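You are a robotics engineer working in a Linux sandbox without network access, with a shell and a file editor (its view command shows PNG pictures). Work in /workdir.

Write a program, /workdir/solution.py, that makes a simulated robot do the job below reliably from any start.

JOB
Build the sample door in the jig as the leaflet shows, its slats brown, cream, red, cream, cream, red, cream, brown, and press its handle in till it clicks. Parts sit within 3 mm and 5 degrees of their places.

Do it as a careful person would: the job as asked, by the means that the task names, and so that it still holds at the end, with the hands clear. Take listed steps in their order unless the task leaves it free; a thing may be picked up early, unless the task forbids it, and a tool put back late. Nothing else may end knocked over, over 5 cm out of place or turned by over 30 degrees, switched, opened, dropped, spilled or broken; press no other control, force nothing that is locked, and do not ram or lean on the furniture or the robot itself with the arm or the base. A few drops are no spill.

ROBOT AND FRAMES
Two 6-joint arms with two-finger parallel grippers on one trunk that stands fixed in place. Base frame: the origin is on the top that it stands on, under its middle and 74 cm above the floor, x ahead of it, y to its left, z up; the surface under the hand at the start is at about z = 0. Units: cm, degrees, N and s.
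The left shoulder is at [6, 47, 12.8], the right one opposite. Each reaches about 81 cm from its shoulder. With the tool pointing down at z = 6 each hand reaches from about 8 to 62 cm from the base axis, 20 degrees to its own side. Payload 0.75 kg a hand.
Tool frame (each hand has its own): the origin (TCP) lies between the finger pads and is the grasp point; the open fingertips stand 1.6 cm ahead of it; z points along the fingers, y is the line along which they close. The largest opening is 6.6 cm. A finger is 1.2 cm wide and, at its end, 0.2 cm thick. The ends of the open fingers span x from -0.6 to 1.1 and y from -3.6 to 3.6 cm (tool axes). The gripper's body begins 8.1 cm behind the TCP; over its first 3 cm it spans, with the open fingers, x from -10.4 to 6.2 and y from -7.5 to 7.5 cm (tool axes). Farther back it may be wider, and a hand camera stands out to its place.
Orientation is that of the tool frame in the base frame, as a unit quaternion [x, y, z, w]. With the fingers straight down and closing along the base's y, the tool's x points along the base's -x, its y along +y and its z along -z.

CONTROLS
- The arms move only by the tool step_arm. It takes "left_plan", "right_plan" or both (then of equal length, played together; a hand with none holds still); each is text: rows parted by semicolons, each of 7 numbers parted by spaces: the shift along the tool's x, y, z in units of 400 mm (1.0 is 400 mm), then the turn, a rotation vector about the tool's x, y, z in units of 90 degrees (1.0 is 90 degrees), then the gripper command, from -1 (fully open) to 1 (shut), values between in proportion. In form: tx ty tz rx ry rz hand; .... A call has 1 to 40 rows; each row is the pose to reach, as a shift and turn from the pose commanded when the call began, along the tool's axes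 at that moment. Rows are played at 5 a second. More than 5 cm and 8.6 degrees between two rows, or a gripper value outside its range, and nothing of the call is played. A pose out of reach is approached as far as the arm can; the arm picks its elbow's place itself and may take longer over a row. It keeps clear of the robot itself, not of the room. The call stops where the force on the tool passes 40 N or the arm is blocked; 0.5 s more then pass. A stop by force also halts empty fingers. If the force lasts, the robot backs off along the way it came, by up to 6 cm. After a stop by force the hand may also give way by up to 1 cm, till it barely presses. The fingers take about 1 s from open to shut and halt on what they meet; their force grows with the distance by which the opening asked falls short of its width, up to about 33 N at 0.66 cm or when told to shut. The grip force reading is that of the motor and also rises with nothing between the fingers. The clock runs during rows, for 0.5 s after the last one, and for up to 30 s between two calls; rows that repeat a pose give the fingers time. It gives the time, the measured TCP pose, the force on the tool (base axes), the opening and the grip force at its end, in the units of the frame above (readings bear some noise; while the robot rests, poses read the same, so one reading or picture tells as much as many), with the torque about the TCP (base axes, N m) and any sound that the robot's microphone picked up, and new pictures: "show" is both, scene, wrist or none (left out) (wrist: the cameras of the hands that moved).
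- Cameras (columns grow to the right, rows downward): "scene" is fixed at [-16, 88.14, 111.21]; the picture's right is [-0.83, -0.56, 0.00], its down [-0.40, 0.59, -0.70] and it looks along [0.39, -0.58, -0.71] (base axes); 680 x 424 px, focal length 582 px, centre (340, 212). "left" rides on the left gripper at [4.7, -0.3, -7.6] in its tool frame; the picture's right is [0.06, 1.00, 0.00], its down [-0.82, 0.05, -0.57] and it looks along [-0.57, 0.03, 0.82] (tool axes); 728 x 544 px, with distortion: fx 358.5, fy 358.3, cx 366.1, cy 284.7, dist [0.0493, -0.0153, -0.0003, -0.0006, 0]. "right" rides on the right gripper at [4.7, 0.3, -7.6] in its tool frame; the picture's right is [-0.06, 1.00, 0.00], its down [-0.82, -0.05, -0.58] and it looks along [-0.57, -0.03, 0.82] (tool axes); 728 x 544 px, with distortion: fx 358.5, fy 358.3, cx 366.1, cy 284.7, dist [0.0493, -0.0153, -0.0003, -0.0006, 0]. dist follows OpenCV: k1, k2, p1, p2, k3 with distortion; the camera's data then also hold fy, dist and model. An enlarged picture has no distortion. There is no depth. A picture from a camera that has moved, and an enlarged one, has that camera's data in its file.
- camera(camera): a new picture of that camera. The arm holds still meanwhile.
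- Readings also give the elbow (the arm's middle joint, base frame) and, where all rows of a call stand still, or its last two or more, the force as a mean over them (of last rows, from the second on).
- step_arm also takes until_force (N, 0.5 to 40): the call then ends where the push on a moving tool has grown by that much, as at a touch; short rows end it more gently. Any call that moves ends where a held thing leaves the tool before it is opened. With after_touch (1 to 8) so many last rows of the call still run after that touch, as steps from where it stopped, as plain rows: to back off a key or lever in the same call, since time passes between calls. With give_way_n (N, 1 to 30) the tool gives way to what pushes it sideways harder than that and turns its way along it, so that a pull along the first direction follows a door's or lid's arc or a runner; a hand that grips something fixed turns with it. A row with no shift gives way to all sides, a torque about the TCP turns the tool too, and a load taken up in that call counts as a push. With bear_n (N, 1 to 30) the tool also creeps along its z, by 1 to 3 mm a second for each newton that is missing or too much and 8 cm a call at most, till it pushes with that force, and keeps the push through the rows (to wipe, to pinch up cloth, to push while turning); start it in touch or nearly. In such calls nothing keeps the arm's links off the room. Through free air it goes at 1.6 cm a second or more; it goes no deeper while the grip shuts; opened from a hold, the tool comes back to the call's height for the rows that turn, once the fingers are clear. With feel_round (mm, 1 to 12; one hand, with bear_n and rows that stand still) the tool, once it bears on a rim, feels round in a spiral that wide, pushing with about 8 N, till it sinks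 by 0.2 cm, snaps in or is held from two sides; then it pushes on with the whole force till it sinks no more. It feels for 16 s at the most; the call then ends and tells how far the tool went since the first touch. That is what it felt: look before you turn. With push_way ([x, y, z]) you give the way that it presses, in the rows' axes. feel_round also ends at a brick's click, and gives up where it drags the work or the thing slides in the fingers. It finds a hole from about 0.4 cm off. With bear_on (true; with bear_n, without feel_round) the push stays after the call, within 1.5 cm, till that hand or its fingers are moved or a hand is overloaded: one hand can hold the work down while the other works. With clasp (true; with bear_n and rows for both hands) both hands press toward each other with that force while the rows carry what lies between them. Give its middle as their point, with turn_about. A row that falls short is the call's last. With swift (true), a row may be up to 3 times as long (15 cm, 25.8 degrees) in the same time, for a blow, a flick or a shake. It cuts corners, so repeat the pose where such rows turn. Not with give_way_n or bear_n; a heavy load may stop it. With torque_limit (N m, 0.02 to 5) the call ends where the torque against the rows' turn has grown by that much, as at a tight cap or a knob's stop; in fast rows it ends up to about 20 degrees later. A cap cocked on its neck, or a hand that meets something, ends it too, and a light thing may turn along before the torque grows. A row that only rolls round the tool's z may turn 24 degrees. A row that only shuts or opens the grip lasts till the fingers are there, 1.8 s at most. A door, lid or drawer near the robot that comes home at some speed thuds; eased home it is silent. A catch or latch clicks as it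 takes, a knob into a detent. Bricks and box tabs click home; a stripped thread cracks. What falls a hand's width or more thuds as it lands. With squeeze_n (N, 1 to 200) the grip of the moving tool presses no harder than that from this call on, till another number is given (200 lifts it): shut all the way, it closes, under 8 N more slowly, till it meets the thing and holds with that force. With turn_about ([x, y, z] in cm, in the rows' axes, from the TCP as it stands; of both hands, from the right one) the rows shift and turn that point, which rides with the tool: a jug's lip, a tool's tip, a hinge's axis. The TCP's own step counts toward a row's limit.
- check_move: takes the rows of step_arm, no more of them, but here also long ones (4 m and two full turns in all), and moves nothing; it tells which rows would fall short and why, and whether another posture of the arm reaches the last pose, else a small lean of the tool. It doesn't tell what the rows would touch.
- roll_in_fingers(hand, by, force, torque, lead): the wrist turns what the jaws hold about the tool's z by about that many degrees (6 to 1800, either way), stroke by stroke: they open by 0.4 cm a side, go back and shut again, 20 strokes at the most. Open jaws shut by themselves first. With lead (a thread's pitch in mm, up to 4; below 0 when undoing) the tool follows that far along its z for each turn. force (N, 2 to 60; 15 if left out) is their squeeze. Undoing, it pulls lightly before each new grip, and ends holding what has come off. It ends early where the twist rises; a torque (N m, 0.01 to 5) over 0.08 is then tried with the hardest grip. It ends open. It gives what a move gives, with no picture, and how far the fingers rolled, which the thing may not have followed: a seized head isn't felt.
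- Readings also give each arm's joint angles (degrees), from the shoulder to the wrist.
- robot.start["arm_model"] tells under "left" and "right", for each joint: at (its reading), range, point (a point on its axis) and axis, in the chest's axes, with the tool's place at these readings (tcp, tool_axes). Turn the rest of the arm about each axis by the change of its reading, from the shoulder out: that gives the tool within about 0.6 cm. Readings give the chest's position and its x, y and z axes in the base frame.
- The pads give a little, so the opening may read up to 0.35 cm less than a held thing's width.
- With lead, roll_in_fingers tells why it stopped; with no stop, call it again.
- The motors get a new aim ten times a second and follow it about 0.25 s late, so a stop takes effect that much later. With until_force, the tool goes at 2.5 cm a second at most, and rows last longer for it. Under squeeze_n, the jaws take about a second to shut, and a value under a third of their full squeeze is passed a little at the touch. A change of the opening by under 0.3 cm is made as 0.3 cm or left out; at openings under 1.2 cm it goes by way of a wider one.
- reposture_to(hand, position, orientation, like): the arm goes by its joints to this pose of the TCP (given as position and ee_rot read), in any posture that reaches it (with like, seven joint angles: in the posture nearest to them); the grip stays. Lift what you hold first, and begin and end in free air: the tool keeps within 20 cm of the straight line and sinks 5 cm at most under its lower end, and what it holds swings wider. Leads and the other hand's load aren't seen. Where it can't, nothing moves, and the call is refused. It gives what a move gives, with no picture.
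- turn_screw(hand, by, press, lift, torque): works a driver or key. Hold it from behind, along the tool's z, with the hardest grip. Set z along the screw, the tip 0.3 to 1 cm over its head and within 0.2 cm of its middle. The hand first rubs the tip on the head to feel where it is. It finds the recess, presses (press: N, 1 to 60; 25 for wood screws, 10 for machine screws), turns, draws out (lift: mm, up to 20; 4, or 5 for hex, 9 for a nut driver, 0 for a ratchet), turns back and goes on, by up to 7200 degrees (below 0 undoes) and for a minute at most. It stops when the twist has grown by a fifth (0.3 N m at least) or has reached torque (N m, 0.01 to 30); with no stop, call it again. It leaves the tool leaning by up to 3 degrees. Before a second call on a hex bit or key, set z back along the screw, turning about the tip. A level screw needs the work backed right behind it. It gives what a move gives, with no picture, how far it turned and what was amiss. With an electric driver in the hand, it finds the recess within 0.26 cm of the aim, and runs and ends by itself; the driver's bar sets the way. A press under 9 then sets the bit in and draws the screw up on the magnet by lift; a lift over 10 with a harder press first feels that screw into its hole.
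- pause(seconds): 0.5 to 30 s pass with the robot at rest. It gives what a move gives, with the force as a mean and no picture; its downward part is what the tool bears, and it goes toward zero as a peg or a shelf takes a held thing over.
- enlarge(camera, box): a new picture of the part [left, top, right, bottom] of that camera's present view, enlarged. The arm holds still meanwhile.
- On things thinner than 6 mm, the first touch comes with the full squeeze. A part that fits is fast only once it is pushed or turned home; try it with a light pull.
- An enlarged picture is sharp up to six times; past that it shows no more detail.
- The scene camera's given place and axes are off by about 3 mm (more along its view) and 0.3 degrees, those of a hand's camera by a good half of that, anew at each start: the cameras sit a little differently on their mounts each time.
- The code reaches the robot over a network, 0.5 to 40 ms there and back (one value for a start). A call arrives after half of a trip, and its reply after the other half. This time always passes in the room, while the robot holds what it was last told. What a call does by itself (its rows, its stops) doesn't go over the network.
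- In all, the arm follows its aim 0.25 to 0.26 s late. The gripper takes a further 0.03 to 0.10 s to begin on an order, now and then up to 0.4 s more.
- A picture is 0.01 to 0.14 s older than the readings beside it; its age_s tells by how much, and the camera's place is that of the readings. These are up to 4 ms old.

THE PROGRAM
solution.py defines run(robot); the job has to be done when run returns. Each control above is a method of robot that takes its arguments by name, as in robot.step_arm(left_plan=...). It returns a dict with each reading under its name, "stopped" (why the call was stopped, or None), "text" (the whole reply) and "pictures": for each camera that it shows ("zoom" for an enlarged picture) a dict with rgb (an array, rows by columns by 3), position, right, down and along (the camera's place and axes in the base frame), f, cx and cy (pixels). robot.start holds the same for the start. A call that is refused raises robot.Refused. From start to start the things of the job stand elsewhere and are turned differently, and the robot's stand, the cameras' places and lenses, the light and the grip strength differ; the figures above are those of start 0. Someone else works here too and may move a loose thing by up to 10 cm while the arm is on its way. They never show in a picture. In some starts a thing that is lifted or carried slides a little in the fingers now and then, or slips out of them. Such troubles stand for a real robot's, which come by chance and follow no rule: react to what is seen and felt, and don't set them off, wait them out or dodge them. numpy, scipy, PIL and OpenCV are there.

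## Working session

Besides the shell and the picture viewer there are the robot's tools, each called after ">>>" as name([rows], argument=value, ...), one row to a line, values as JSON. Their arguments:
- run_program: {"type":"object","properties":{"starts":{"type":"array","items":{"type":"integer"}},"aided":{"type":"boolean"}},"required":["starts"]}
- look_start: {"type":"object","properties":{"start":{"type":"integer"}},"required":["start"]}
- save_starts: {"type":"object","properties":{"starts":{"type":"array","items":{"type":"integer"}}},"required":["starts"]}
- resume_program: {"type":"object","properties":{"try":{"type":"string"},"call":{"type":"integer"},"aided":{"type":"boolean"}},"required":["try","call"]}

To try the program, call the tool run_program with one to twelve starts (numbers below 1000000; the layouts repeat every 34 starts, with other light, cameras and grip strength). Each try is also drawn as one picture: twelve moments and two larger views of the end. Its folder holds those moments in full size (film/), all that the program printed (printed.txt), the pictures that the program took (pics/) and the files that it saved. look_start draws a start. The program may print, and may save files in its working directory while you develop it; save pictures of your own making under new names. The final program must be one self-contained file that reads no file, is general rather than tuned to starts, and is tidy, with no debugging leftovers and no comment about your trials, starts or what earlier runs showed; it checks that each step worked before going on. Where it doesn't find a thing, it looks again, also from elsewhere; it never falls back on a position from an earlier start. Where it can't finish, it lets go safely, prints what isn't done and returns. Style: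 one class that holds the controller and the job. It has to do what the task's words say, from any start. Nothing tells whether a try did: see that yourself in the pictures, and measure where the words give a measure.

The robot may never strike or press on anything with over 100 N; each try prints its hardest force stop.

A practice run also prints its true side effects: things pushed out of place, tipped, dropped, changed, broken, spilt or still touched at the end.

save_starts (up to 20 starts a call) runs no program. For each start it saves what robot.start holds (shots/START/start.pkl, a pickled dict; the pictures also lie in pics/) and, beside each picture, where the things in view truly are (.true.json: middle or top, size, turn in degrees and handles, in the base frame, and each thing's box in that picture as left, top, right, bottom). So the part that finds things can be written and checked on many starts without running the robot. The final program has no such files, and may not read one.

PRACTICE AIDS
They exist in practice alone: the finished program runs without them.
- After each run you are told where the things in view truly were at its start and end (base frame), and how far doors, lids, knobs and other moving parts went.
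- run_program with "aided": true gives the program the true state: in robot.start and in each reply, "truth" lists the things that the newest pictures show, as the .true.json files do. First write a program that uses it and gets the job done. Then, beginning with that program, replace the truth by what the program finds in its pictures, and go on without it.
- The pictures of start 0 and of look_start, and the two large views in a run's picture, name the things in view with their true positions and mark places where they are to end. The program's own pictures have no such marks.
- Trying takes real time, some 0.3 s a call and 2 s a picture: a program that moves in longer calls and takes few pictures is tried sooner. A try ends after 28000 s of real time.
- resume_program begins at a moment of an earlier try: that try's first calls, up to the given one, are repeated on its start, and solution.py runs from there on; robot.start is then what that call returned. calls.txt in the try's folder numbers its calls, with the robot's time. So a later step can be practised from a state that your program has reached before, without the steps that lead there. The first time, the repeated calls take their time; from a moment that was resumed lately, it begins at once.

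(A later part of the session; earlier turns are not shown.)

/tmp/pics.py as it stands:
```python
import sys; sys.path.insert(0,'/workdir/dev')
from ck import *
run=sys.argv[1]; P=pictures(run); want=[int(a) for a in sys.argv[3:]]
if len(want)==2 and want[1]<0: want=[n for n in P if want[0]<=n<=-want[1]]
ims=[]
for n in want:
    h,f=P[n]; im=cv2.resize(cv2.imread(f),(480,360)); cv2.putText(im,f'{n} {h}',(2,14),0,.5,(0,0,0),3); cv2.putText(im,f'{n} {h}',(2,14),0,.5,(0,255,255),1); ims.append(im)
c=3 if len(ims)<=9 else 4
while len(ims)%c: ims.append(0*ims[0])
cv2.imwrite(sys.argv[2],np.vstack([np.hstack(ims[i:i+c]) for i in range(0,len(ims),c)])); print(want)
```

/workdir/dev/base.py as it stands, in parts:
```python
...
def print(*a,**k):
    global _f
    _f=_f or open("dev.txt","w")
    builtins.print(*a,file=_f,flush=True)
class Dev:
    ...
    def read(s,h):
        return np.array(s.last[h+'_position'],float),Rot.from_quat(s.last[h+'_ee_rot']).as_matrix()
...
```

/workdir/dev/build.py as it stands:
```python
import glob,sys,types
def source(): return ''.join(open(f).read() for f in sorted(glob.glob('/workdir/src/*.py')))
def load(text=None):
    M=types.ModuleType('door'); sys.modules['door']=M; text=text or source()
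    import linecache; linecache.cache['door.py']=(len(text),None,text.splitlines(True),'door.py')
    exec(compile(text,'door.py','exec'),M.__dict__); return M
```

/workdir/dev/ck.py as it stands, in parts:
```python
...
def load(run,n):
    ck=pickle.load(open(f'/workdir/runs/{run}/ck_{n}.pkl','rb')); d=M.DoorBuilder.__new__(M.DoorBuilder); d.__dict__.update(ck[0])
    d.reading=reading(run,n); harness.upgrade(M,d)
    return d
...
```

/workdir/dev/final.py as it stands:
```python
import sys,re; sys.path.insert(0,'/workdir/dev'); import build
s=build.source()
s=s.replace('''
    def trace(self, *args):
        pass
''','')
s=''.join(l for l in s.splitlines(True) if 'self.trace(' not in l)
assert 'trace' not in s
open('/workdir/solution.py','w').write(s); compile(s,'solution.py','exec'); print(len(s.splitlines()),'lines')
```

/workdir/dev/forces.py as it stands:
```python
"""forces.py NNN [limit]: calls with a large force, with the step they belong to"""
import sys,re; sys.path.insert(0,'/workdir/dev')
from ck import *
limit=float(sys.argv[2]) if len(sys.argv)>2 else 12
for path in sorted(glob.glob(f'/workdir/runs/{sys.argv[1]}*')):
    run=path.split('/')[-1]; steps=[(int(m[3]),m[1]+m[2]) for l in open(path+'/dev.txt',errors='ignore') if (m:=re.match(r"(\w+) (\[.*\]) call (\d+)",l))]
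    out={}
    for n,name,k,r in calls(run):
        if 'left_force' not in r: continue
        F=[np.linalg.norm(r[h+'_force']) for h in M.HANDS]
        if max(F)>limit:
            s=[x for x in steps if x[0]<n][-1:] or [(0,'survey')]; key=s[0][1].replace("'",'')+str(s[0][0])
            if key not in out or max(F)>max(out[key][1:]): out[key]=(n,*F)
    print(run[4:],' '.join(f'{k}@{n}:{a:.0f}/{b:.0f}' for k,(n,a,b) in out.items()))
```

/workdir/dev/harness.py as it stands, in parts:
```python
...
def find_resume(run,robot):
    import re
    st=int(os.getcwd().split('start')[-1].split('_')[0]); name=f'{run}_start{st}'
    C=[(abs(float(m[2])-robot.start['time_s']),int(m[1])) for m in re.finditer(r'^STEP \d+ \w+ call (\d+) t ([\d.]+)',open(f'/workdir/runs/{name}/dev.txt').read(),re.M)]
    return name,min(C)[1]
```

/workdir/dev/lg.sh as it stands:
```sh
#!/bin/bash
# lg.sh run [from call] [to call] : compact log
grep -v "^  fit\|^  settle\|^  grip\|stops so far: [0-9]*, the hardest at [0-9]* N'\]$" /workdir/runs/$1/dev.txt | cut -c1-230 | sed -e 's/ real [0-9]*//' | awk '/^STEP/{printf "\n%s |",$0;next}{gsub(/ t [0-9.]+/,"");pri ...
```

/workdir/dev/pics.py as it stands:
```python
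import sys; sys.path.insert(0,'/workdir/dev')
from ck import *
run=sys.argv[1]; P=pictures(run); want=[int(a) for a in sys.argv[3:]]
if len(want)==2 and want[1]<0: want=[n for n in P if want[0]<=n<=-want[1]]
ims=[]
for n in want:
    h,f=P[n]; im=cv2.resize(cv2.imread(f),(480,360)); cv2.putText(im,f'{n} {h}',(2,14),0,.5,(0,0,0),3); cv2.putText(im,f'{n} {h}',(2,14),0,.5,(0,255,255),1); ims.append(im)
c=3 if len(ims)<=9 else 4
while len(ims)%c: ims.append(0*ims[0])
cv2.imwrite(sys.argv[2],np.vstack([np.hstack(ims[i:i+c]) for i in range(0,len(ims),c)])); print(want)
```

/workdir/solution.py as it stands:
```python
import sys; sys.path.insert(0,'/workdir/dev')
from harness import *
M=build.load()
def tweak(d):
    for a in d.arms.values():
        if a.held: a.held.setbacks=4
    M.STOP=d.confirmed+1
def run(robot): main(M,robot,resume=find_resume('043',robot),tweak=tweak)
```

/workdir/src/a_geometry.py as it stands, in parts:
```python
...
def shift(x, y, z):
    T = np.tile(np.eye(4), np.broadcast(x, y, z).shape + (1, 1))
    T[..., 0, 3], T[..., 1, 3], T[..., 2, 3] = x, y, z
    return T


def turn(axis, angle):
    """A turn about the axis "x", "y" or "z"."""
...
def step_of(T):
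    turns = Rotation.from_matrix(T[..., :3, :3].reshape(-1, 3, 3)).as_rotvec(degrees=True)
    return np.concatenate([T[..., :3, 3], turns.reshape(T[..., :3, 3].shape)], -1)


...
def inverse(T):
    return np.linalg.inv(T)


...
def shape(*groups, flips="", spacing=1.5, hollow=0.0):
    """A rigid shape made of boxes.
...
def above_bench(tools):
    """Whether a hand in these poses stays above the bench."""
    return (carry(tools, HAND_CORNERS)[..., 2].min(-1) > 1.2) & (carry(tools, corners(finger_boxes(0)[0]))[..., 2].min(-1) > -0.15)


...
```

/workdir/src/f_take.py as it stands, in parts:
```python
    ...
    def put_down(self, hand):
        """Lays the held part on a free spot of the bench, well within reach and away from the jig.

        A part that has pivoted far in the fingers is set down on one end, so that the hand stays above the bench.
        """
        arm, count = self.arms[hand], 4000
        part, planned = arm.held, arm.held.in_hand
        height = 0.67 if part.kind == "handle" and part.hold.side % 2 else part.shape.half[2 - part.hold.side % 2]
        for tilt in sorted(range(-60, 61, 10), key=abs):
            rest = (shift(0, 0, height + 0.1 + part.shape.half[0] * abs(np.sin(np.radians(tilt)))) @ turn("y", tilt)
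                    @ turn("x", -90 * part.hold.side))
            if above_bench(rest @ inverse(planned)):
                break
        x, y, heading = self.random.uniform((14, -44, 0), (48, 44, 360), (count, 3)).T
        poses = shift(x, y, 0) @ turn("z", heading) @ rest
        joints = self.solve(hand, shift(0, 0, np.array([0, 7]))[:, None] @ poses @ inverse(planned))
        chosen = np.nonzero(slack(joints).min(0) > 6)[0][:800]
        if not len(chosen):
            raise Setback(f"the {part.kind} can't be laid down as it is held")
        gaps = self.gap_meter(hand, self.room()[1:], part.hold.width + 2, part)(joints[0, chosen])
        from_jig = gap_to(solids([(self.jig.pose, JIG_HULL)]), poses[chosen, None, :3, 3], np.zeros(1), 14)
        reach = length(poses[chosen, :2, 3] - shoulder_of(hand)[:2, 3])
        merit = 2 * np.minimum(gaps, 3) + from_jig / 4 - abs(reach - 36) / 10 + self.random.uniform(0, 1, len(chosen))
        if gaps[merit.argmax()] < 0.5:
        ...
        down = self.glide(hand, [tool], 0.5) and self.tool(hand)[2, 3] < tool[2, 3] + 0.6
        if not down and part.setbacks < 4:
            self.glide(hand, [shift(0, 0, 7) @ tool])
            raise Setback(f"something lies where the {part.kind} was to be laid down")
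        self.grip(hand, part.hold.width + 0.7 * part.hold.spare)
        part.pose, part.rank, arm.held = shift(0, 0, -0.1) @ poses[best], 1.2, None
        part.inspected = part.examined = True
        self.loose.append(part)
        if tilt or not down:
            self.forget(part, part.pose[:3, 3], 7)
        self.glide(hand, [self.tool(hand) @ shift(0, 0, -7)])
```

>>> resume_program(try="043_start111", call=573)

```text
start 111: the program ran to its end; ended at 986 s after 60 calls; force stops 0; side effects: none; picture: runs/046_start111/film.png
truly, at the start (base frame, cm): grooved oak stile middle [44.3, -35.5, 1.0], turned -83.0 degrees; grooved oak stile middle [41.6, -43.1, 1.0], turned -86.0 degrees; plain oak rail middle [26.9, -6.3, 1.5], turned 106.0 degrees; walnut slat middle [31.0, 23.3, 0.8], turned 85.0 degrees; maple slat middle [15.8, 29.3, 0.8], turned 131.0 degrees; cherry slat middle [45.0, 14.9, 0.8], turned -1.0 degrees; maple slat middle [11.1, 15.9, 0.8], turned -167.0 degrees; plain oak rail middle [13.1, 1.2, 1.5], turned -93.0 degrees; maple slat middle [54.8, 28.2, 0.8], turned -89.0 degrees; cherry slat middle [24.9, 8.3, 0.8], turned -177.0 degrees; maple slat middle [52.4, -5.4, 0.8], turned -75.0 degrees; walnut slat middle [41.9, 28.9, 0.8], turned 141.0 degrees; slotted oak rail middle [49.7, -26.2, 1.5], turned -173.0 degrees; brass carrying handle middle [9.5, -23.5, 0.7], turned 153.0 degrees
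truly, at the end (base frame, cm): grooved oak stile middle [41.0, -14.1, 12.8], turned -90.0 degrees; grooved oak stile middle [41.0, 4.1, 12.8], turned 90.0 degrees; plain oak rail middle [41.0, -5.0, 4.5], turned 90.0 degrees; walnut slat middle [41.0, -5.0, 21.0], turned -90.0 degrees; maple slat middle [41.0, -5.0, 16.2], turned -90.0 degrees; cherry slat middle [41.0, -5.0, 10.0], turned 90.0 degrees; maple slat middle [41.0, -5.0, 8.4], turned 90.0 degrees; plain oak rail middle [41.0, -5.0, 13.9], turned 90.0 degrees; maple slat middle [41.0, -5.0, 11.6], turned 90.0 degrees; cherry slat middle [41.0, -5.0, 17.8], turned -90.0 degrees; maple slat middle [41.0, -5.0, 19.4], turned -90.0 degrees; walnut slat middle [41.0, -5.0, 6.8], turned 90.0 degrees; slotted oak rail middle [49.7, -26.2, 1.5], turned -173.0 degrees; brass carrying handle middle [9.5, -23.5, 0.7], turned 153.0 degrees
Setback with 11 parts in place: the left arm was stopped on its way.
Setback with 11 parts in place: the left arm was stopped on its way.
```

>>> resume_program(try="043_start104", call=596)

```text
start 104: the program ran to its end; ended at 897 s after 1 calls; force stops 0; side effects: none; picture: runs/047_start104/film.png
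truly, at the start (base frame, cm): grooved oak stile middle [38.6, -28.2, 1.0], turned -89.0 degrees; grooved oak stile middle [50.1, -39.0, 1.0], turned -115.0 degrees; plain oak rail middle [13.6, -9.0, 1.5], turned -49.0 degrees; walnut slat middle [60.7, -0.9, 0.8], turned -66.0 degrees; maple slat middle [15.8, 19.2, 0.8], turned -94.0 degrees; cherry slat middle [50.4, 28.6, 0.8], turned -80.0 degrees; maple slat middle [38.8, 32.5, 0.8], turned -92.0 degrees; plain oak rail middle [28.4, -35.4, 1.5], turned -167.0 degrees; maple slat middle [45.1, 27.4, 0.8], turned -88.0 degrees; cherry slat middle [33.1, 24.8, 0.8], turned -96.0 degrees; maple slat middle [26.1, 0.6, 0.8], turned -85.0 degrees; walnut slat middle [42.2, 31.0, 0.8], turned -90.0 degrees; slotted oak rail middle [48.2, -2.9, 1.5], turned -87.0 degrees; brass carrying handle middle [41.4, -20.9, 0.7], turned -143.0 degrees; leaflet middle [65.9, 36.7, 13.3], turned -95.0 degrees
truly, at the end (base frame, cm): grooved oak stile middle [41.0, -9.1, 12.8], turned -90.0 degrees; grooved oak stile middle [41.0, 9.1, 12.8], turned 90.0 degrees; plain oak rail middle [41.0, 0.0, 4.5], turned -90.0 degrees; walnut slat middle [41.0, 0.0, 21.0], turned -90.0 degrees; maple slat middle [41.0, 0.0, 8.4], turned 90.0 degrees; cherry slat middle [41.0, 0.0, 17.8], turned -90.0 degrees; maple slat middle [41.0, 0.0, 11.6], turned -90.0 degrees; plain oak rail middle [41.0, 0.0, 13.9], turned -90.0 degrees; maple slat middle [41.0, 0.0, 16.2], turned -90.0 degrees; cherry slat middle [41.0, 0.0, 10.0], turned -90.0 degrees; maple slat middle [41.0, 0.0, 19.4], turned -90.0 degrees; walnut slat middle [41.0, 0.0, 6.8], turned 90.0 degrees; slotted oak rail middle [48.2, -2.9, 1.5], turned -87.0 degrees; brass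 carrying handle middle [41.4, -20.9, 0.7], turned -143.0 degrees
```

```bash
cd /workdir; dev/lg.sh 046_start111 | cut -c1-500 | head -n 12; sed -i 's/return name,min(C)\[1\]/return name,min(C,key=lambda c:(c[0],-c[1]))[1]/' dev/harness.py
```

```text
STEP 11 left call 573 t 0 | put_down ['left'] call 574;   STOP left call 575 [-41. -28. 137.  43.  42.  71.] [35. 34. 18.] stopped in row 27 (left hand): the held thing left the tool; the commanded pose is now the measured one ['stopped in row 27 (left hand): the held thing left the to; PRINT Setback with 11 parts in place: the left arm was stopped on its way.;
STEP 11 None call 576 t 897.3 | examine [] call 579;   trace locate slat 1.34 0 148.0 1.0 0.89 [0.97 0.97 0.97] [37.46 28.39  0.62] [-0.  1. -0.];   trace locate slat 1.34 0 148.0 0.99 0.89 [0.97 0.97 0.97] [37.46 28.41  0.64] [-0.    1.    0.02];   trace locate slat 1.33 0 148.0 0.99 0.89 [0.97 0.97 0.97] [37.46 28.4   0.62] [-0.    1.    0.03];   trace locate slat 1.31 0 149.0 0.99 0.89 [0.97 0.97 0.97] [37.47 28.39  0.59] [-0.    1.    0.03];   trace locate slat 1.3 0 149.0 0.99 0.89 [0.97 0.
STEP 11 left call 591 t 922.7 | watch ['slat'] call 592;   STOP left call 594 [-52. -11.  89.  41.  64. 131.] [40. 22. 39.] stopped in row 12 (left hand): the held thing left the tool; the commanded pose is now the measured one ['heard: thud', 'stopped in row 12 (left hand): the held th; PRINT Setback with 11 parts in place: the left arm was stopped on its way.;
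STEP 11 None call 595 t 930.4 | examine [] call 598;   trace locate slat 1.32 0 154.0 0.99 0.87 [0.97 0.95 0.97] [52.63 22.9   0.43] [ 0.01  1.   -0.04];   trace locate slat 1.31 0 154.0 0.99 0.87 [0.97 0.95 0.97] [52.63 22.9   0.43] [-0.01  1.    0.04];   trace locate slat 1.31 0 154.0 0.99 0.87 [0.97 0.95 0.97] [52.63 22.89  0.43] [ 0.01  1.   -0.03];   trace locate slat 1.3 0 154.0 0.99 0.87 [0.97 0.95 0.97] [52.63 22.9   0.43] [ 0.01  1.   -0.04];   trace locate slat 1.3 0 154.0 0.99 0.88 [0
STEP 11 left call 615 t 962.8 | watch ['slat'] call 616;   trace thread 0 [ 7.91  0.11 -1.6  -8.09  0.07 -1.68] [-0.33 -0.28  0.12];
STEP 12 None call 632 t 986.5 | confirm [] call 632;   heights [ 0.01 -0.06];
STEP 12 None call 633 t 986.5 | Traceback (most recent call last):;   File "/workdir/dev/harness.py", line 141, in main;     d.build();     ~~~~~~~^^;   File "door.py", line 2261, in build;     effort[step] += 1 if self.attempt(self.advance) else 3;                          ~~~~~~~~~~~~^^^^^^^^^^^^^^;   File "door.py", line 2237, in attempt;     action(*arguments);     ~~~~~~^^^^^^^^^^^^;   File "/workdir/dev/harness.py", line 70, in advance;     if s.confirmed>=getattr(M,'STOP',99): raise Runti
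```

>>> resume_program(try="043_start104", call=596)

```text
start 104: the program ran to its end; ended at 955 s after 42 calls; force stops 0; side effects: none; picture: runs/048_start104/film.png
truly, at the start (base frame, cm): grooved oak stile middle [38.6, -28.2, 1.0], turned -89.0 degrees; grooved oak stile middle [50.1, -39.0, 1.0], turned -115.0 degrees; plain oak rail middle [13.6, -9.0, 1.5], turned -49.0 degrees; walnut slat middle [60.7, -0.9, 0.8], turned -66.0 degrees; maple slat middle [15.8, 19.2, 0.8], turned -94.0 degrees; cherry slat middle [50.4, 28.6, 0.8], turned -80.0 degrees; maple slat middle [38.8, 32.5, 0.8], turned -92.0 degrees; plain oak rail middle [28.4, -35.4, 1.5], turned -167.0 degrees; maple slat middle [45.1, 27.4, 0.8], turned -88.0 degrees; cherry slat middle [33.1, 24.8, 0.8], turned -96.0 degrees; maple slat middle [26.1, 0.6, 0.8], turned -85.0 degrees; walnut slat middle [42.2, 31.0, 0.8], turned -90.0 degrees; slotted oak rail middle [48.2, -2.9, 1.5], turned -87.0 degrees; brass carrying handle middle [41.4, -20.9, 0.7], turned -143.0 degrees; leaflet middle [65.9, 36.7, 13.3], turned -95.0 degrees
truly, at the end (base frame, cm): grooved oak stile middle [41.0, -9.1, 12.8], turned -90.0 degrees; grooved oak stile middle [41.0, 9.2, 12.8], turned 90.0 degrees; plain oak rail middle [41.0, 0.0, 4.5], turned -90.0 degrees; walnut slat middle [41.0, 0.0, 20.9], turned -90.0 degrees; maple slat middle [41.0, 0.0, 8.4], turned 90.0 degrees; cherry slat middle [41.0, 0.0, 17.8], turned -90.0 degrees; maple slat middle [41.0, 0.0, 11.6], turned -90.0 degrees; plain oak rail middle [41.0, 0.0, 13.9], turned -90.0 degrees; maple slat middle [41.0, 0.0, 16.2], turned -90.0 degrees; cherry slat middle [41.0, 0.0, 10.0], turned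 -90.0 degrees; maple slat middle [41.0, 0.0, 19.3], turned -90.0 degrees; walnut slat middle [41.0, 0.0, 6.8], turned 90.0 degrees; slotted oak rail middle [41.0, 0.2, 23.2], turned -90.0 degrees; brass carrying handle middle [41.4, -20.9, 0.7], turned -143.0 degrees
```

```bash
cd /workdir; dev/lg.sh 048_start104 | cut -c1-200 | head -n 8
```

```text
STEP 12 None call 596 t 0 | pick ['slotted rail'] call 596;
STEP 12 right call 606 t 914.0 | hand_over ['right'] call 607;
STEP 12 left call 622 t 936.1 | watch ['slotted rail'] call 623;   trace thread 0 [ 8.21  0.03 -1.74 -7.79 -0.02 -1.83] [ 0.68 -0.34  0.19];
STEP 13 None call 637 t 955.1 | confirm [] call 637;   heights [-0.03  0.  ];
STEP 13 None call 638 t 955.1 | Traceback (most recent call last):;   File "/workdir/dev/harness.py", line 141, in main;     d.build();     ~~~~~~~^^;   File "door.py", line 2261, in build;     effort
```

>>> resume_program(try="043_start111", call=649)

```text
start 111: the program ran to its end; ended at 1089 s after 73 calls; force stops 0; side effects: none; picture: runs/049_start111/film.png
truly, at the start (base frame, cm): grooved oak stile middle [44.3, -35.5, 1.0], turned -83.0 degrees; grooved oak stile middle [41.6, -43.1, 1.0], turned -86.0 degrees; plain oak rail middle [26.9, -6.3, 1.5], turned 106.0 degrees; walnut slat middle [31.0, 23.3, 0.8], turned 85.0 degrees; maple slat middle [15.8, 29.3, 0.8], turned 131.0 degrees; cherry slat middle [45.0, 14.9, 0.8], turned -1.0 degrees; maple slat middle [11.1, 15.9, 0.8], turned -167.0 degrees; plain oak rail middle [13.1, 1.2, 1.5], turned -93.0 degrees; maple slat middle [54.8, 28.2, 0.8], turned -89.0 degrees; cherry slat middle [24.9, 8.3, 0.8], turned -177.0 degrees; maple slat middle [52.4, -5.4, 0.8], turned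 -75.0 degrees; walnut slat middle [41.9, 28.9, 0.8], turned 141.0 degrees; slotted oak rail middle [49.7, -26.2, 1.5], turned -173.0 degrees; brass carrying handle middle [9.5, -23.5, 0.7], turned 153.0 degrees
truly, at the end (base frame, cm): grooved oak stile middle [41.0, -14.1, 12.8], turned -90.0 degrees; grooved oak stile middle [41.0, 4.1, 12.8], turned 90.0 degrees; plain oak rail middle [41.0, -5.0, 4.5], turned 90.0 degrees; walnut slat middle [41.0, -5.0, 21.0], turned -90.0 degrees; maple slat middle [41.0, -5.0, 16.2], turned -90.0 degrees; cherry slat middle [41.0, -5.0, 10.0], turned 90.0 degrees; maple slat middle [41.0, -5.0, 8.4], turned 90.0 degrees; plain oak rail middle [41.0, -5.0, 13.9], turned 90.0 degrees; maple slat middle [41.0, -5.0, 11.6], turned 90.0 degrees; cherry slat middle [41.1, -5.0, 17.8], turned -90.0 degrees; maple slat middle [41.1, -5.0, 19.4], turned -90.0 degrees; walnut slat middle [41.0, -5.0, 6.8], turned 90.0 degrees; slotted oak rail middle [49.7, -26.2, 1.5], turned -173.0 degrees; brass carrying handle middle [9.5, -23.5, 0.7], turned 153.0 degrees; leaflet middle [67.4, 28.0, 13.3], turned -90.0 degrees
Setback with 11 parts in place: no free way for the left arm.
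Setback with 11 parts in place: no free way for the left arm.
Setback with 11 parts in place: no free way for the left arm.
```

```bash
cd /workdir; dev/lg.sh 049_start111 | cut -c1-330 | head -n 12; grep -n "fit " runs/049_start111/dev.txt | head -n 40 | cut -c1-110 | awk 'NR%1==0' | tail -n 32; python dev/forces.py 049 12
```

```text
STEP 11 left call 649 t 0 | put_down ['left'] call 650; step_aside ['right'] call 650; PRINT Setback with 11 parts in place: no free way for the left arm.;
STEP 11 left call 653 t 982.0 | put_down ['left'] call 654; step_aside ['right'] call 654; PRINT Setback with 11 parts in place: no free way for the left arm.;
STEP 11 left call 657 t 985.7 | put_down ['left'] call 658; step_aside ['right'] call 658; PRINT Setback with 11 parts in place: no free way for the left arm.;
STEP 11 left call 661 t 989.4 | put_down ['left'] call 662;   STOP left call 665 [ -55.   46.  109. -139.  115.  160.] [23.  1. 15.] stopped in row 14 (left hand): the arm was blocked; the commanded pose is now the measured one ['the left forearm leant on something, up to 42 N', 'hardest p;   note ['the left forearm leant on som
STEP 11 None call 667 t 1001.8 |   note ['the left forearm leant on something, up to 5 N', 'hardest press of base, trunk or arm so far: 44 N']; examine [] call 670; step_aside ['left'] call 670;   note ['hardest press of base, trunk or arm so far: 44 N'];   note ['hardest press of base, trunk or arm so far: 44 N'];   note ['hard
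STEP 11 left call 688 t 1048.4 | hand_over ['left'] call 689;   note ['hardest press of base, trunk or arm so far: 44 N'];   note ['hardest press of base, trunk or arm so far: 44 N'];   note ['hardest press of base, trunk or arm so far: 44 N'];   note ['hardest press of base, trunk or arm so far: 44 N'];   note ['hardest press o
STEP 11 right call 703 t 1064.0 | watch ['slat'] call 704;   note ['hardest press of base, trunk or arm so far: 44 N'];   note ['hardest press of base, trunk or arm so far: 44 N'];   note ['hardest press of base, trunk or arm so far: 44 N'];   note ['hardest press of base, trunk or arm so far: 44 N'];   note ['hardest press of b
STEP 12 None call 721 t 1088.7 | confirm [] call 721;   heights [-0.06  0.03];
STEP 12 None call 722 t 1088.7 | Traceback (most recent call last):;   File "/workdir/dev/harness.py", line 141, in main;     d.build();     ~~~~~~~^^;   File "door.py", line 2261, in build;     effort[step] += 1 if self.attempt(self.advance) else 3;                          ~~~~~~~~~~~~^^^^^^^^^^^^^^;   File "door.py", line 223
2:  fit 1 call 650 10:0.90 | [ 0.06 -0.03 -0.12  0.08 -0.36 -0.08] [0. 0. 0. 0. 0. 0.] 0.0s
3:  fit 2 call 650 9:1.00 | [ 0.12 -0.03 -0.23  0.05 -0.19 -0.06] [0. 0. 0. 0. 0. 0.] 0.0s
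9:  fit 3 call 654 10:1.00 | [-0.05  0.01  0.06 -0.01  0.08 -0.16] [0. 0. 0. 0. 0. 0.] 0.0s
15:  fit 4 call 658 10:1.00 | [ 0.06 -0.02 -0.07 -0.05 -0.9  -0.1 ] [0. 0. 0. 0. 0. 0.] 0.0s
21:  fit 5 call 662 10:0.90 | [-0.04  0.01  0.06 -0.05  0.01 -0.18] [0. 0. 0. 0. 0. 0.] 0.0s
22:  fit 6 call 662 10:1.00 | [-0.08  0.02  0.11 -0.    0.11 -0.2 ] [0. 0. 0. 0. 0. 0.] 0.0s
24:  fit 7 call 664 11:0.91 | [ 0.04 -0.01 -0.03 -0.27 -1.1  -0.1 ] [0. 0. 0. 0. 0. 0.] 0.0s
25:  fit 8 call 664 11:0.91 | [ 0.05 -0.01 -0.04 -0.34 -1.38 -0.12] [0. 0. 0. 0. 0. 0.] 0.0s
32:  fit 9 call 670 64:0.86 | [-0.17 -0.03 -0.01 -0.01 -0.35 -0.15] 0.0s
38:  fit 10 call 676 152:0.99 | [-0.09  0.02 -0.11 -1.2  -0.01 -0.  ] [-0.08 -0.05 -0.04  0.02 -0.07 -0.02] [-
40:  fit 11 call 676 152:0.99 | [ 0.09 -0.03 -0.11  1.15  0.01 -0.06] [-0.08 -0.05 -0.04  0.02 -0.07 -0.02] [-
42:  fit 12 call 676 152:0.99 | [ 0.04 -0.12 -0.11  1.13  0.01  0.25] [-0.08 -0.05 -0.04  0.02 -0.07 -0.02] [-
44:  fit 13 call 676 152:0.95 | [ 2.11  0.46 -2.45  1.57 -9.95 -1.49] [-0.08 -0.07 -0.05  0.01 -0.05 -0.05] [-
46:  fit 14 call 676 152:0.99 | [ 0.86  0.11 -0.87  1.28 -5.97 -0.89] [-0.08 -0.06 -0.04  0.02 -0.07 -0.02] [-
48:  fit 15 call 676 152:0.99 | [ 0.64  0.19 -1.39  1.18  0.03 -0.31] [-0.08 -0.06 -0.05  0.02 -0.07 -0.02] [-
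54:  fit 16 call 680 20:1.00 | [ 0.01  0.    0.03 -0.01 -0.06 -0.05] [ 0.   -0.12  0.    0.01  0.05 -0.11] 0.0
58:  fit 17 call 683 16:1.00 | [ 0.01 -0.03 -0.08  0.03  0.02  0.01] [ 0.03  0.04 -0.   -0.01 -0.   -0.14] 0.0
67:  fit 18 call 689 12:1.00 | [ 0.07 -0.07  0.08 -0.17 -3.68  0.4 ] [0. 0. 0. 0. 0. 0.] 0.0s
70:  fit 19 call 691 13:1.00 | [-0.04 -0.01 -0.09 -0.09 -0.44 -0.35] [0. 0. 0. 0. 0. 0.] 0.0s
72:  fit 20 call 694 44:0.95 | [-0.13 -0.01  0.08  0.78  2.94 -0.05] [-0.05  0.09  0.12 -0.06 -0.06 -0.16] [ 0
74:  fit 21 call 697 46:0.96 | [ 0.01 -0.01 -0.    0.96 -0.25  0.01] [-0.1  -0.14 -0.03  0.31 -0.17 -0.2 ] [ 0
85:  fit 22 call 704 19:0.89 | [-0.05 -0.07 -0.01 -0.08  0.42  0.34] [0. 0. 0. 0. 0. 0.] 0.0s
89:  fit 23 call 708 72:0.97 48:0.98 20:1.00 23:0.96 18:1.00 19:1.00 | [ 0.39  0.   -0.09 -0.14  0.26 -0.07] [
95:  fit 24 call 714 72:0.99 43:0.98 30:1.00 5:1.00 0:0.00 5:1.00 | [-0.   -0.    0.02  0.07 -0.17 -0.08] [-0.
97:  fit 25 call 717 47:0.98 41:1.00 24:1.00 26:0.92 0:0.00 4:1.00 | [ 0.06 -0.02  0.02  0.3  -1.14 -0.69] [-0
106:  fit 26 call 722 25:0.84 0:0.00 21:1.00 0:0.00 11:1.00 9:1.00 | [ 0.02 -0.02 -0.02 -0.35  0.33  0.1 ] [-0
start111 
```

```bash
cd /workdir/dev; cat > /tmp/a.py <<'E'
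import sys; sys.path.insert(0,'/workdir/dev')
from ck import *
for run,n in(('043_start111',564),('043_start111',573),('043_start111',609),('043_start111',646),('043_start111',649),('049_start111',661)):
    d=load(run,n); p=d.arms['left'].held; print(run,n,p.hold.side,p.hold.lean,p.hold.spot,'in_hand',M.step_of(p.in_hand),'vs hold',M.step_of(p.in_hand@p.hold.pose))
    print([ (tilt,bool(M.above_bench(M.shift(0,0,.9+8.25*abs(np.sin(np.radians(tilt))))@M.turn('y',tilt)@M.turn('x',-90*p.hold.side)@M.inverse(p.in_hand)))) for tilt in range(-90,91,15)])
E
python /tmp/a.py; python pics.py 049_start111 /tmp/m3.png 650 664
```

```text
043_start111 564 0 0 -5 in_hand [   5.54    0.      0.96 -180.      0.      0.2 ] vs hold [-0.06  0.   -0.05  0.    0.13 -0.  ]
[(-90, False), (-75, False), (-60, False), (-45, True), (-30, True), (-15, True), (0, True), (15, True), (30, True), (45, True), (60, True), (75, True), (90, True)]
043_start111 573 0 0 -5 in_hand [  5.65  -0.1    1.04 179.54  -0.43   3.26] vs hold [ 0.09 -0.08 -0.18 -0.43 -2.08 -0.27]
[(-90, False), (-75, False), (-60, False), (-45, True), (-30, True), (-15, True), (0, True), (15, True), (30, True), (45, True), (60, True), (75, True), (90, True)]
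043_start111 609 0 0 -5 in_hand [  7.05  -0.16  -0.44 179.39  -1.13  -9.79] vs hold [ 1.37 -0.09 -0.84 -0.34  6.25 -0.72]
[(-90, False), (-75, False), (-60, False), (-45, True), (-30, True), (-15, True), (0, False), (15, True), (30, True), (45, True), (60, True), (75, True), (90, True)]
043_start111 646 0 0 -5 in_hand [  5.59  -0.31  -4.19 168.1   -2.07 -60.17] vs hold [ 0.62 -0.16 -1.43 -1.47 39.39 -1.36]
[(-90, False), (-75, True), (-60, True), (-45, True), (-30, True), (-15, False), (0, False), (15, True), (30, True), (45, True), (60, True), (75, True), (90, False)]
043_start111 649 0 0 -5 in_hand [   1.08   -0.34   -6.89  143.51   -2.24 -104.84] vs hold [-1.59 -0.12 -1.87 -2.41 72.28 -1.54]
[(-90, True), (-75, True), (-60, False), (-45, False), (-30, False), (-15, False), (0, False), (15, False), (30, False), (45, False), (60, False), (75, False), (90, False)]
049_start111 661 0 0 -5 in_hand [   1.34   -0.39   -7.13  144.59   -2.68 -103.69] vs hold [-1.42 -0.15 -2.16 -2.2  71.28 -1.84]
[(-90, True), (-75, True), (-60, False), (-45, False), (-30, False), (-15, False), (0, False), (15, False), (30, False), (45, False), (60, False), (75, False), (90, False)]Traceback (most recent call last):
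  File "/workdir/dev/pics.py", line 3, in <module>
    run=sys.argv[1]; P=pictures(run); want=[int(a) for a in sys.argv[3:]]
                       ~~~~~~~~^^^^^
  File "/workdir/dev/ck.py", line 14, in pictures
    assert len(F)==len(C),(len(F),len(C))
           ^^^^^^^^^^^^^^
AssertionError: (25, 24)
```

```bash
cd /workdir; python - <<'E'
def sub(f,a,b):
    s=open(f).read(); assert s.count(a)==1,(f,a,s.count(a)); open(f,'w').write(s.replace(a,b))
sub('src/f_take.py','''        for tilt in sorted(range(-60, 61, 10), key=abs):
            rest = (shift(0, 0, height + 0.1 + part.shape.half[0] * abs(np.sin(np.radians(tilt)))) @ turn("y", tilt)
                    @ turn("x", -90 * part.hold.side))
            if above_bench(rest @ inverse(planned)):
                break
''','''        tilts = np.array(sorted(range(-170, 181, 10), key=abs))
        rises = height + 0.1 + part.shape.half[0] * abs(np.sin(np.radians(tilts)))
        rests = shift(0, 0, rises) @ turn("y", tilts) @ turn("x", -90 * part.hold.side)
        least = np.argmax(above_bench(rests @ inverse(planned)))
''')
sub('src/f_take.py','''@ turn("z", heading) @ rest
''','''@ turn("z", heading) @ rests[least]
''')
sub('src/f_take.py','''        if tilt or not down:
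''','''        if tilts[least] or not down:
''')
E
```

```text
(no output)
```

>>> resume_program(try="043_start111", call=597)

```text
start 111: the program ran to its end; ended at 998 s after 54 calls; force stops 0; side effects: none; picture: runs/050_start111/film.png
truly, at the start (base frame, cm): grooved oak stile middle [44.3, -35.5, 1.0], turned -83.0 degrees; grooved oak stile middle [41.6, -43.1, 1.0], turned -86.0 degrees; plain oak rail middle [26.9, -6.3, 1.5], turned 106.0 degrees; walnut slat middle [31.0, 23.3, 0.8], turned 85.0 degrees; maple slat middle [15.8, 29.3, 0.8], turned 131.0 degrees; cherry slat middle [45.0, 14.9, 0.8], turned -1.0 degrees; maple slat middle [11.1, 15.9, 0.8], turned -167.0 degrees; plain oak rail middle [13.1, 1.2, 1.5], turned -93.0 degrees; maple slat middle [54.8, 28.2, 0.8], turned -89.0 degrees; cherry slat middle [24.9, 8.3, 0.8], turned -177.0 degrees; maple slat middle [52.4, -5.4, 0.8], turned -75.0 degrees; walnut slat middle [41.9, 28.9, 0.8], turned 141.0 degrees; slotted oak rail middle [49.7, -26.2, 1.5], turned -173.0 degrees; brass carrying handle middle [9.5, -23.5, 0.7], turned 153.0 degrees
truly, at the end (base frame, cm): grooved oak stile middle [41.0, -14.1, 12.8], turned -90.0 degrees; grooved oak stile middle [41.0, 4.1, 12.8], turned 90.0 degrees; plain oak rail middle [41.0, -5.0, 4.5], turned 90.0 degrees; walnut slat middle [41.0, -5.0, 21.0], turned 90.0 degrees; maple slat middle [41.0, -5.0, 16.2], turned -90.0 degrees; cherry slat middle [41.0, -5.0, 10.0], turned 90.0 degrees; maple slat middle [41.0, -5.0, 8.4], turned 90.0 degrees; plain oak rail middle [41.0, -5.0, 13.9], turned 90.0 degrees; maple slat middle [41.0, -5.0, 11.6], turned 90.0 degrees; cherry slat middle [41.0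, -5.0, 17.8], turned -90.0 degrees; maple slat middle [41.0, -5.0, 19.4], turned -90.0 degrees; walnut slat middle [41.0, -5.0, 6.8], turned 90.0 degrees; slotted oak rail middle [49.7, -26.2, 1.5], turned -173.0 degrees; brass carrying handle middle [9.5, -23.5, 0.7], turned 153.0 degrees; leaflet middle [67.4, 28.0, 13.3], turned -90.0 degrees
```

```bash
cd /workdir; dev/lg.sh 050_start111 | cut -c1-330 | head -n 8; awk '/^STEP 11 None/{exit} 1' runs/050_start111/dev.txt | cut -c1-110 | tail -n 26; python dev/forces.py 050 10
```

```text
STEP 11 left call 597 t 0 | put_down ['left'] call 598;
STEP 11 None call 603 t 924.5 | examine [] call 605; step_aside ['right'] call 605;   trace locate slat 1.39 0 140.0 0.99 0.97 [0.97 0.88 0.97] [36.75 30.25  0.7 ] [ 0.   -0.03  1.  ];   trace locate slat 1.39 0 140.0 0.99 0.98 [0.97 0.88 0.97] [36.75 30.24  0.7 ] [-0.    0.02  1.  ];   trace locate slat 1.39 0 140.0 0.99 0.98 [
STEP 11 left call 618 t 952.9 | hand_over ['left'] call 619;
STEP 11 right call 634 t 971.0 | watch ['slat'] call 635;   trace thread 0 [ 7.99 -0.1  -1.6  -8.01 -0.07 -1.53] [ 0.23  0.25 -0.13];
STEP 12 None call 650 t 997.9 | confirm [] call 650;   heights [-0.04 -0.05];
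STEP 12 None call 651 t 997.9 | Traceback (most recent call last):;   File "/workdir/dev/harness.py", line 141, in main;     d.build();     ~~~~~~~^^;   File "door.py", line 2260, in build;     effort[step] += 1 if self.attempt(self.advance) else 3;                          ~~~~~~~~~~~~^^^^^^^^^^^^^^;   File "door.py", line 2236
STEP 11 left call 597 t 0
  fit 1 call 598 13:0.54 | [ 0.09  0.01 -0.14  0.16  0.83  0.16] [0. 0. 0. 0. 0. 0.] 0.0s
  fit 2 call 598 11:0.64 | [ 0.47  0.02 -0.72  0.26  4.1   0.08] [0. 0. 0. 0. 0. 0.] 0.0s
  fit 3 call 598 12:0.50 | [ 0.33  0.07 -0.18  0.87 -2.55 -0.07] [0. 0. 0. 0. 0. 0.] 0.0s
  fit 4 call 598 16:0.69 | [ 1.77  0.04  0.4  -0.2  -1.77 -0.6 ] [0. 0. 0. 0. 0. 0.] 0.0s
  fit 5 call 598 11:0.36 | [ 0.92 -0.08  0.26 -0.02 -1.87 -0.5 ] [0. 0. 0. 0. 0. 0.] 0.0s
  fit 6 call 598 18:0.28 | [-0.47 -0.02 -0.2   0.28 -7.35 -0.15] [0. 0. 0. 0. 0. 0.] 0.0s
  fit 7 call 598 11:0.64 | [ 0.44  0.01 -0.7   0.04 -6.9  -0.15] [0. 0. 0. 0. 0. 0.] 0.0s
  fit 8 call 598 12:0.75 | [ 0.44  0.01 -0.52  0.49  6.07  0.13] [0. 0. 0. 0. 0. 0.] 0.0s
  fit 9 call 598 11:0.27 | [ 0.2   0.01 -0.7   0.13 -2.93  0.02] [0. 0. 0. 0. 0. 0.] 0.0s
  fit 10 call 598 14:0.50 | [ 0.31  0.01 -0.3   0.21  0.41  0.18] [0. 0. 0. 0. 0. 0.] 0.0s
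  fit 11 call 598 11:0.55 | [-0.36  0.01 -0.56  0.37  0.94  0.03] [0. 0. 0. 0. 0. 0.] 0.0s
  fit 12 call 598 16:0.69 | [ 1.01 -0.02  0.47  0.35  6.14  0.06] [0. 0. 0. 0. 0. 0.] 0.0s
  fit 13 call 598 12:0.50 | [ 0.36 -0.01 -0.12  0.1   0.39  0.07] [0. 0. 0. 0. 0. 0.] 0.0s
  fit 14 call 598 25:0.64 | [ 0.24 -0.    0.3   0.18 -0.15 -0.1 ] [0. 0. 0. 0. 0. 0.] 0.0s
  fit 15 call 598 10:0.70 | [ 0.11  0.01 -0.09 -0.44  0.16 -0.09] [0. 0. 0. 0. 0. 0.] 0.0s
  fit 16 call 598 29:0.48 | [ 0.47 -0.02  0.64  0.35 -7.12 -0.21] [0. 0. 0. 0. 0. 0.] 0.0s
  fit 17 call 598 11:0.82 | [-0.39  0.   -0.18 -0.34 -2.73 -0.01] [0. 0. 0. 0. 0. 0.] 0.0s
  fit 18 call 598 41:1.00 | [ -0.4    0.01   1.04  -0.4  -12.19  -0.01] [0. 0. 0. 0. 0. 0.] 0.0s
put_down ['left'] call 598 t 0 real 1
  fit 19 call 600 39:1.00 | [ 0.02  0.    0.01 -0.03 -0.1   0.18] [0. 0. 0. 0. 0. 0.] 0.0s
  grip l 2.9 -> 2.87 F 0.1 n=1
start111 
```

```bash
cd /workdir; grep -l Traceback runs/*/dev.txt | while read f; do echo "$f: $(grep -A60 Traceback $f | grep -E '^[A-Za-z_.]*(Error|error|Refused|Exception)' | head -1 | cut -c1-150)"; done | grep -v enough; python dev/final.py; python -m pyflakes solution.py 2>&1 | head; awk 'length>120' solution.py | wc -l; awk 'length>120{print FILENAME": "FNR": "length}' src/*.py | tr '\n' ' '; grep -n "trace" src/*.py | cut -c1-170
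```

```text
runs/027_start55/dev.txt: AttributeError: Can't get local object 'tweak.<locals>.a'
runs/029_start65/dev.txt: 
runs/029_start67/dev.txt: 
2264 lines
python3.13: No module named pyflakes
48
src/a_geometry.py: 227: 123 src/a_geometry.py: 262: 125 src/a_geometry.py: 269: 127 src/a_geometry.py: 287: 125 src/a_geometry.py: 288: 123 src/a_geometry.py: 290: 126 src/a_geometry.py: 391: 131 src/b_vision.py: 93: 123 src/b_vision.py: 239: 123 src/b_vision.py: 258: 121 src/b_vision.py: 319: 125 src/c_control.py: 276: 121 src/c_control.py: 372: 126 src/c_control.py: 390: 130 src/d_survey.py: 18: 124 src/d_survey.py: 47: 124 src/d_survey.py: 80: 121 src/d_survey.py: 91: 130 src/d_survey.py: 113: 121 src/d_survey.py: 147: 126 src/d_survey.py: 149: 133 src/d_survey.py: 151: 129 src/d_survey.py: 166: 124 src/d_survey.py: 180: 125 src/d_survey.py: 189: 124 src/e_grasp.py: 11: 124 src/e_grasp.py: 19: 122 src/e_grasp.py: 20: 124 src/e_grasp.py: 39: 121 src/e_grasp.py: 47: 132 src/e_grasp.py: 53: 126 src/e_grasp.py: 64: 123 src/e_grasp.py: 83: 139 src/e_grasp.py: 131: 122 src/e_grasp.py: 141: 123 src/e_grasp.py: 178: 121 src/e_grasp.py: 182: 125 src/e_grasp.py: 192: 124 src/f_take.py: 71: 127 src/f_take.py: 107: 122 src/f_take.py: 127: 121 src/f_take.py: 129: 123 src/f_take.py: 154: 122 src/f_take.py: 183: 132 src/g_seat.py: 50: 125 src/g_seat.py: 92: 121 src/g_seat.py: 122: 125 src/g_seat.py: 216: 123 src/g_seat.py: 254: 123 src/d_survey.py:149:                self.trace("locate", stray.kind, stray.rank, over, stray.shown, stray.found, score, shares, pose[:3, 3], pose[2, :3])
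src/g_seat.py:104:            self.trace("thread", attempt, ends.ravel(), step_of(pose @ inverse(foot))[3:])
src/g_seat.py:182:            self.trace("press", down, push, sunk, self.clicked)
src/g_seat.py:246:            self.trace("straighten", lean, across, self.tool(hand)[:3, 3])
src/g_seat.py:248:            self.trace("moved", self.tool(hand)[:3, 3])
src/g_seat.py:261:                self.trace("leans", leans.ravel())
src/g_seat.py:360:    def trace(self, *args):
```

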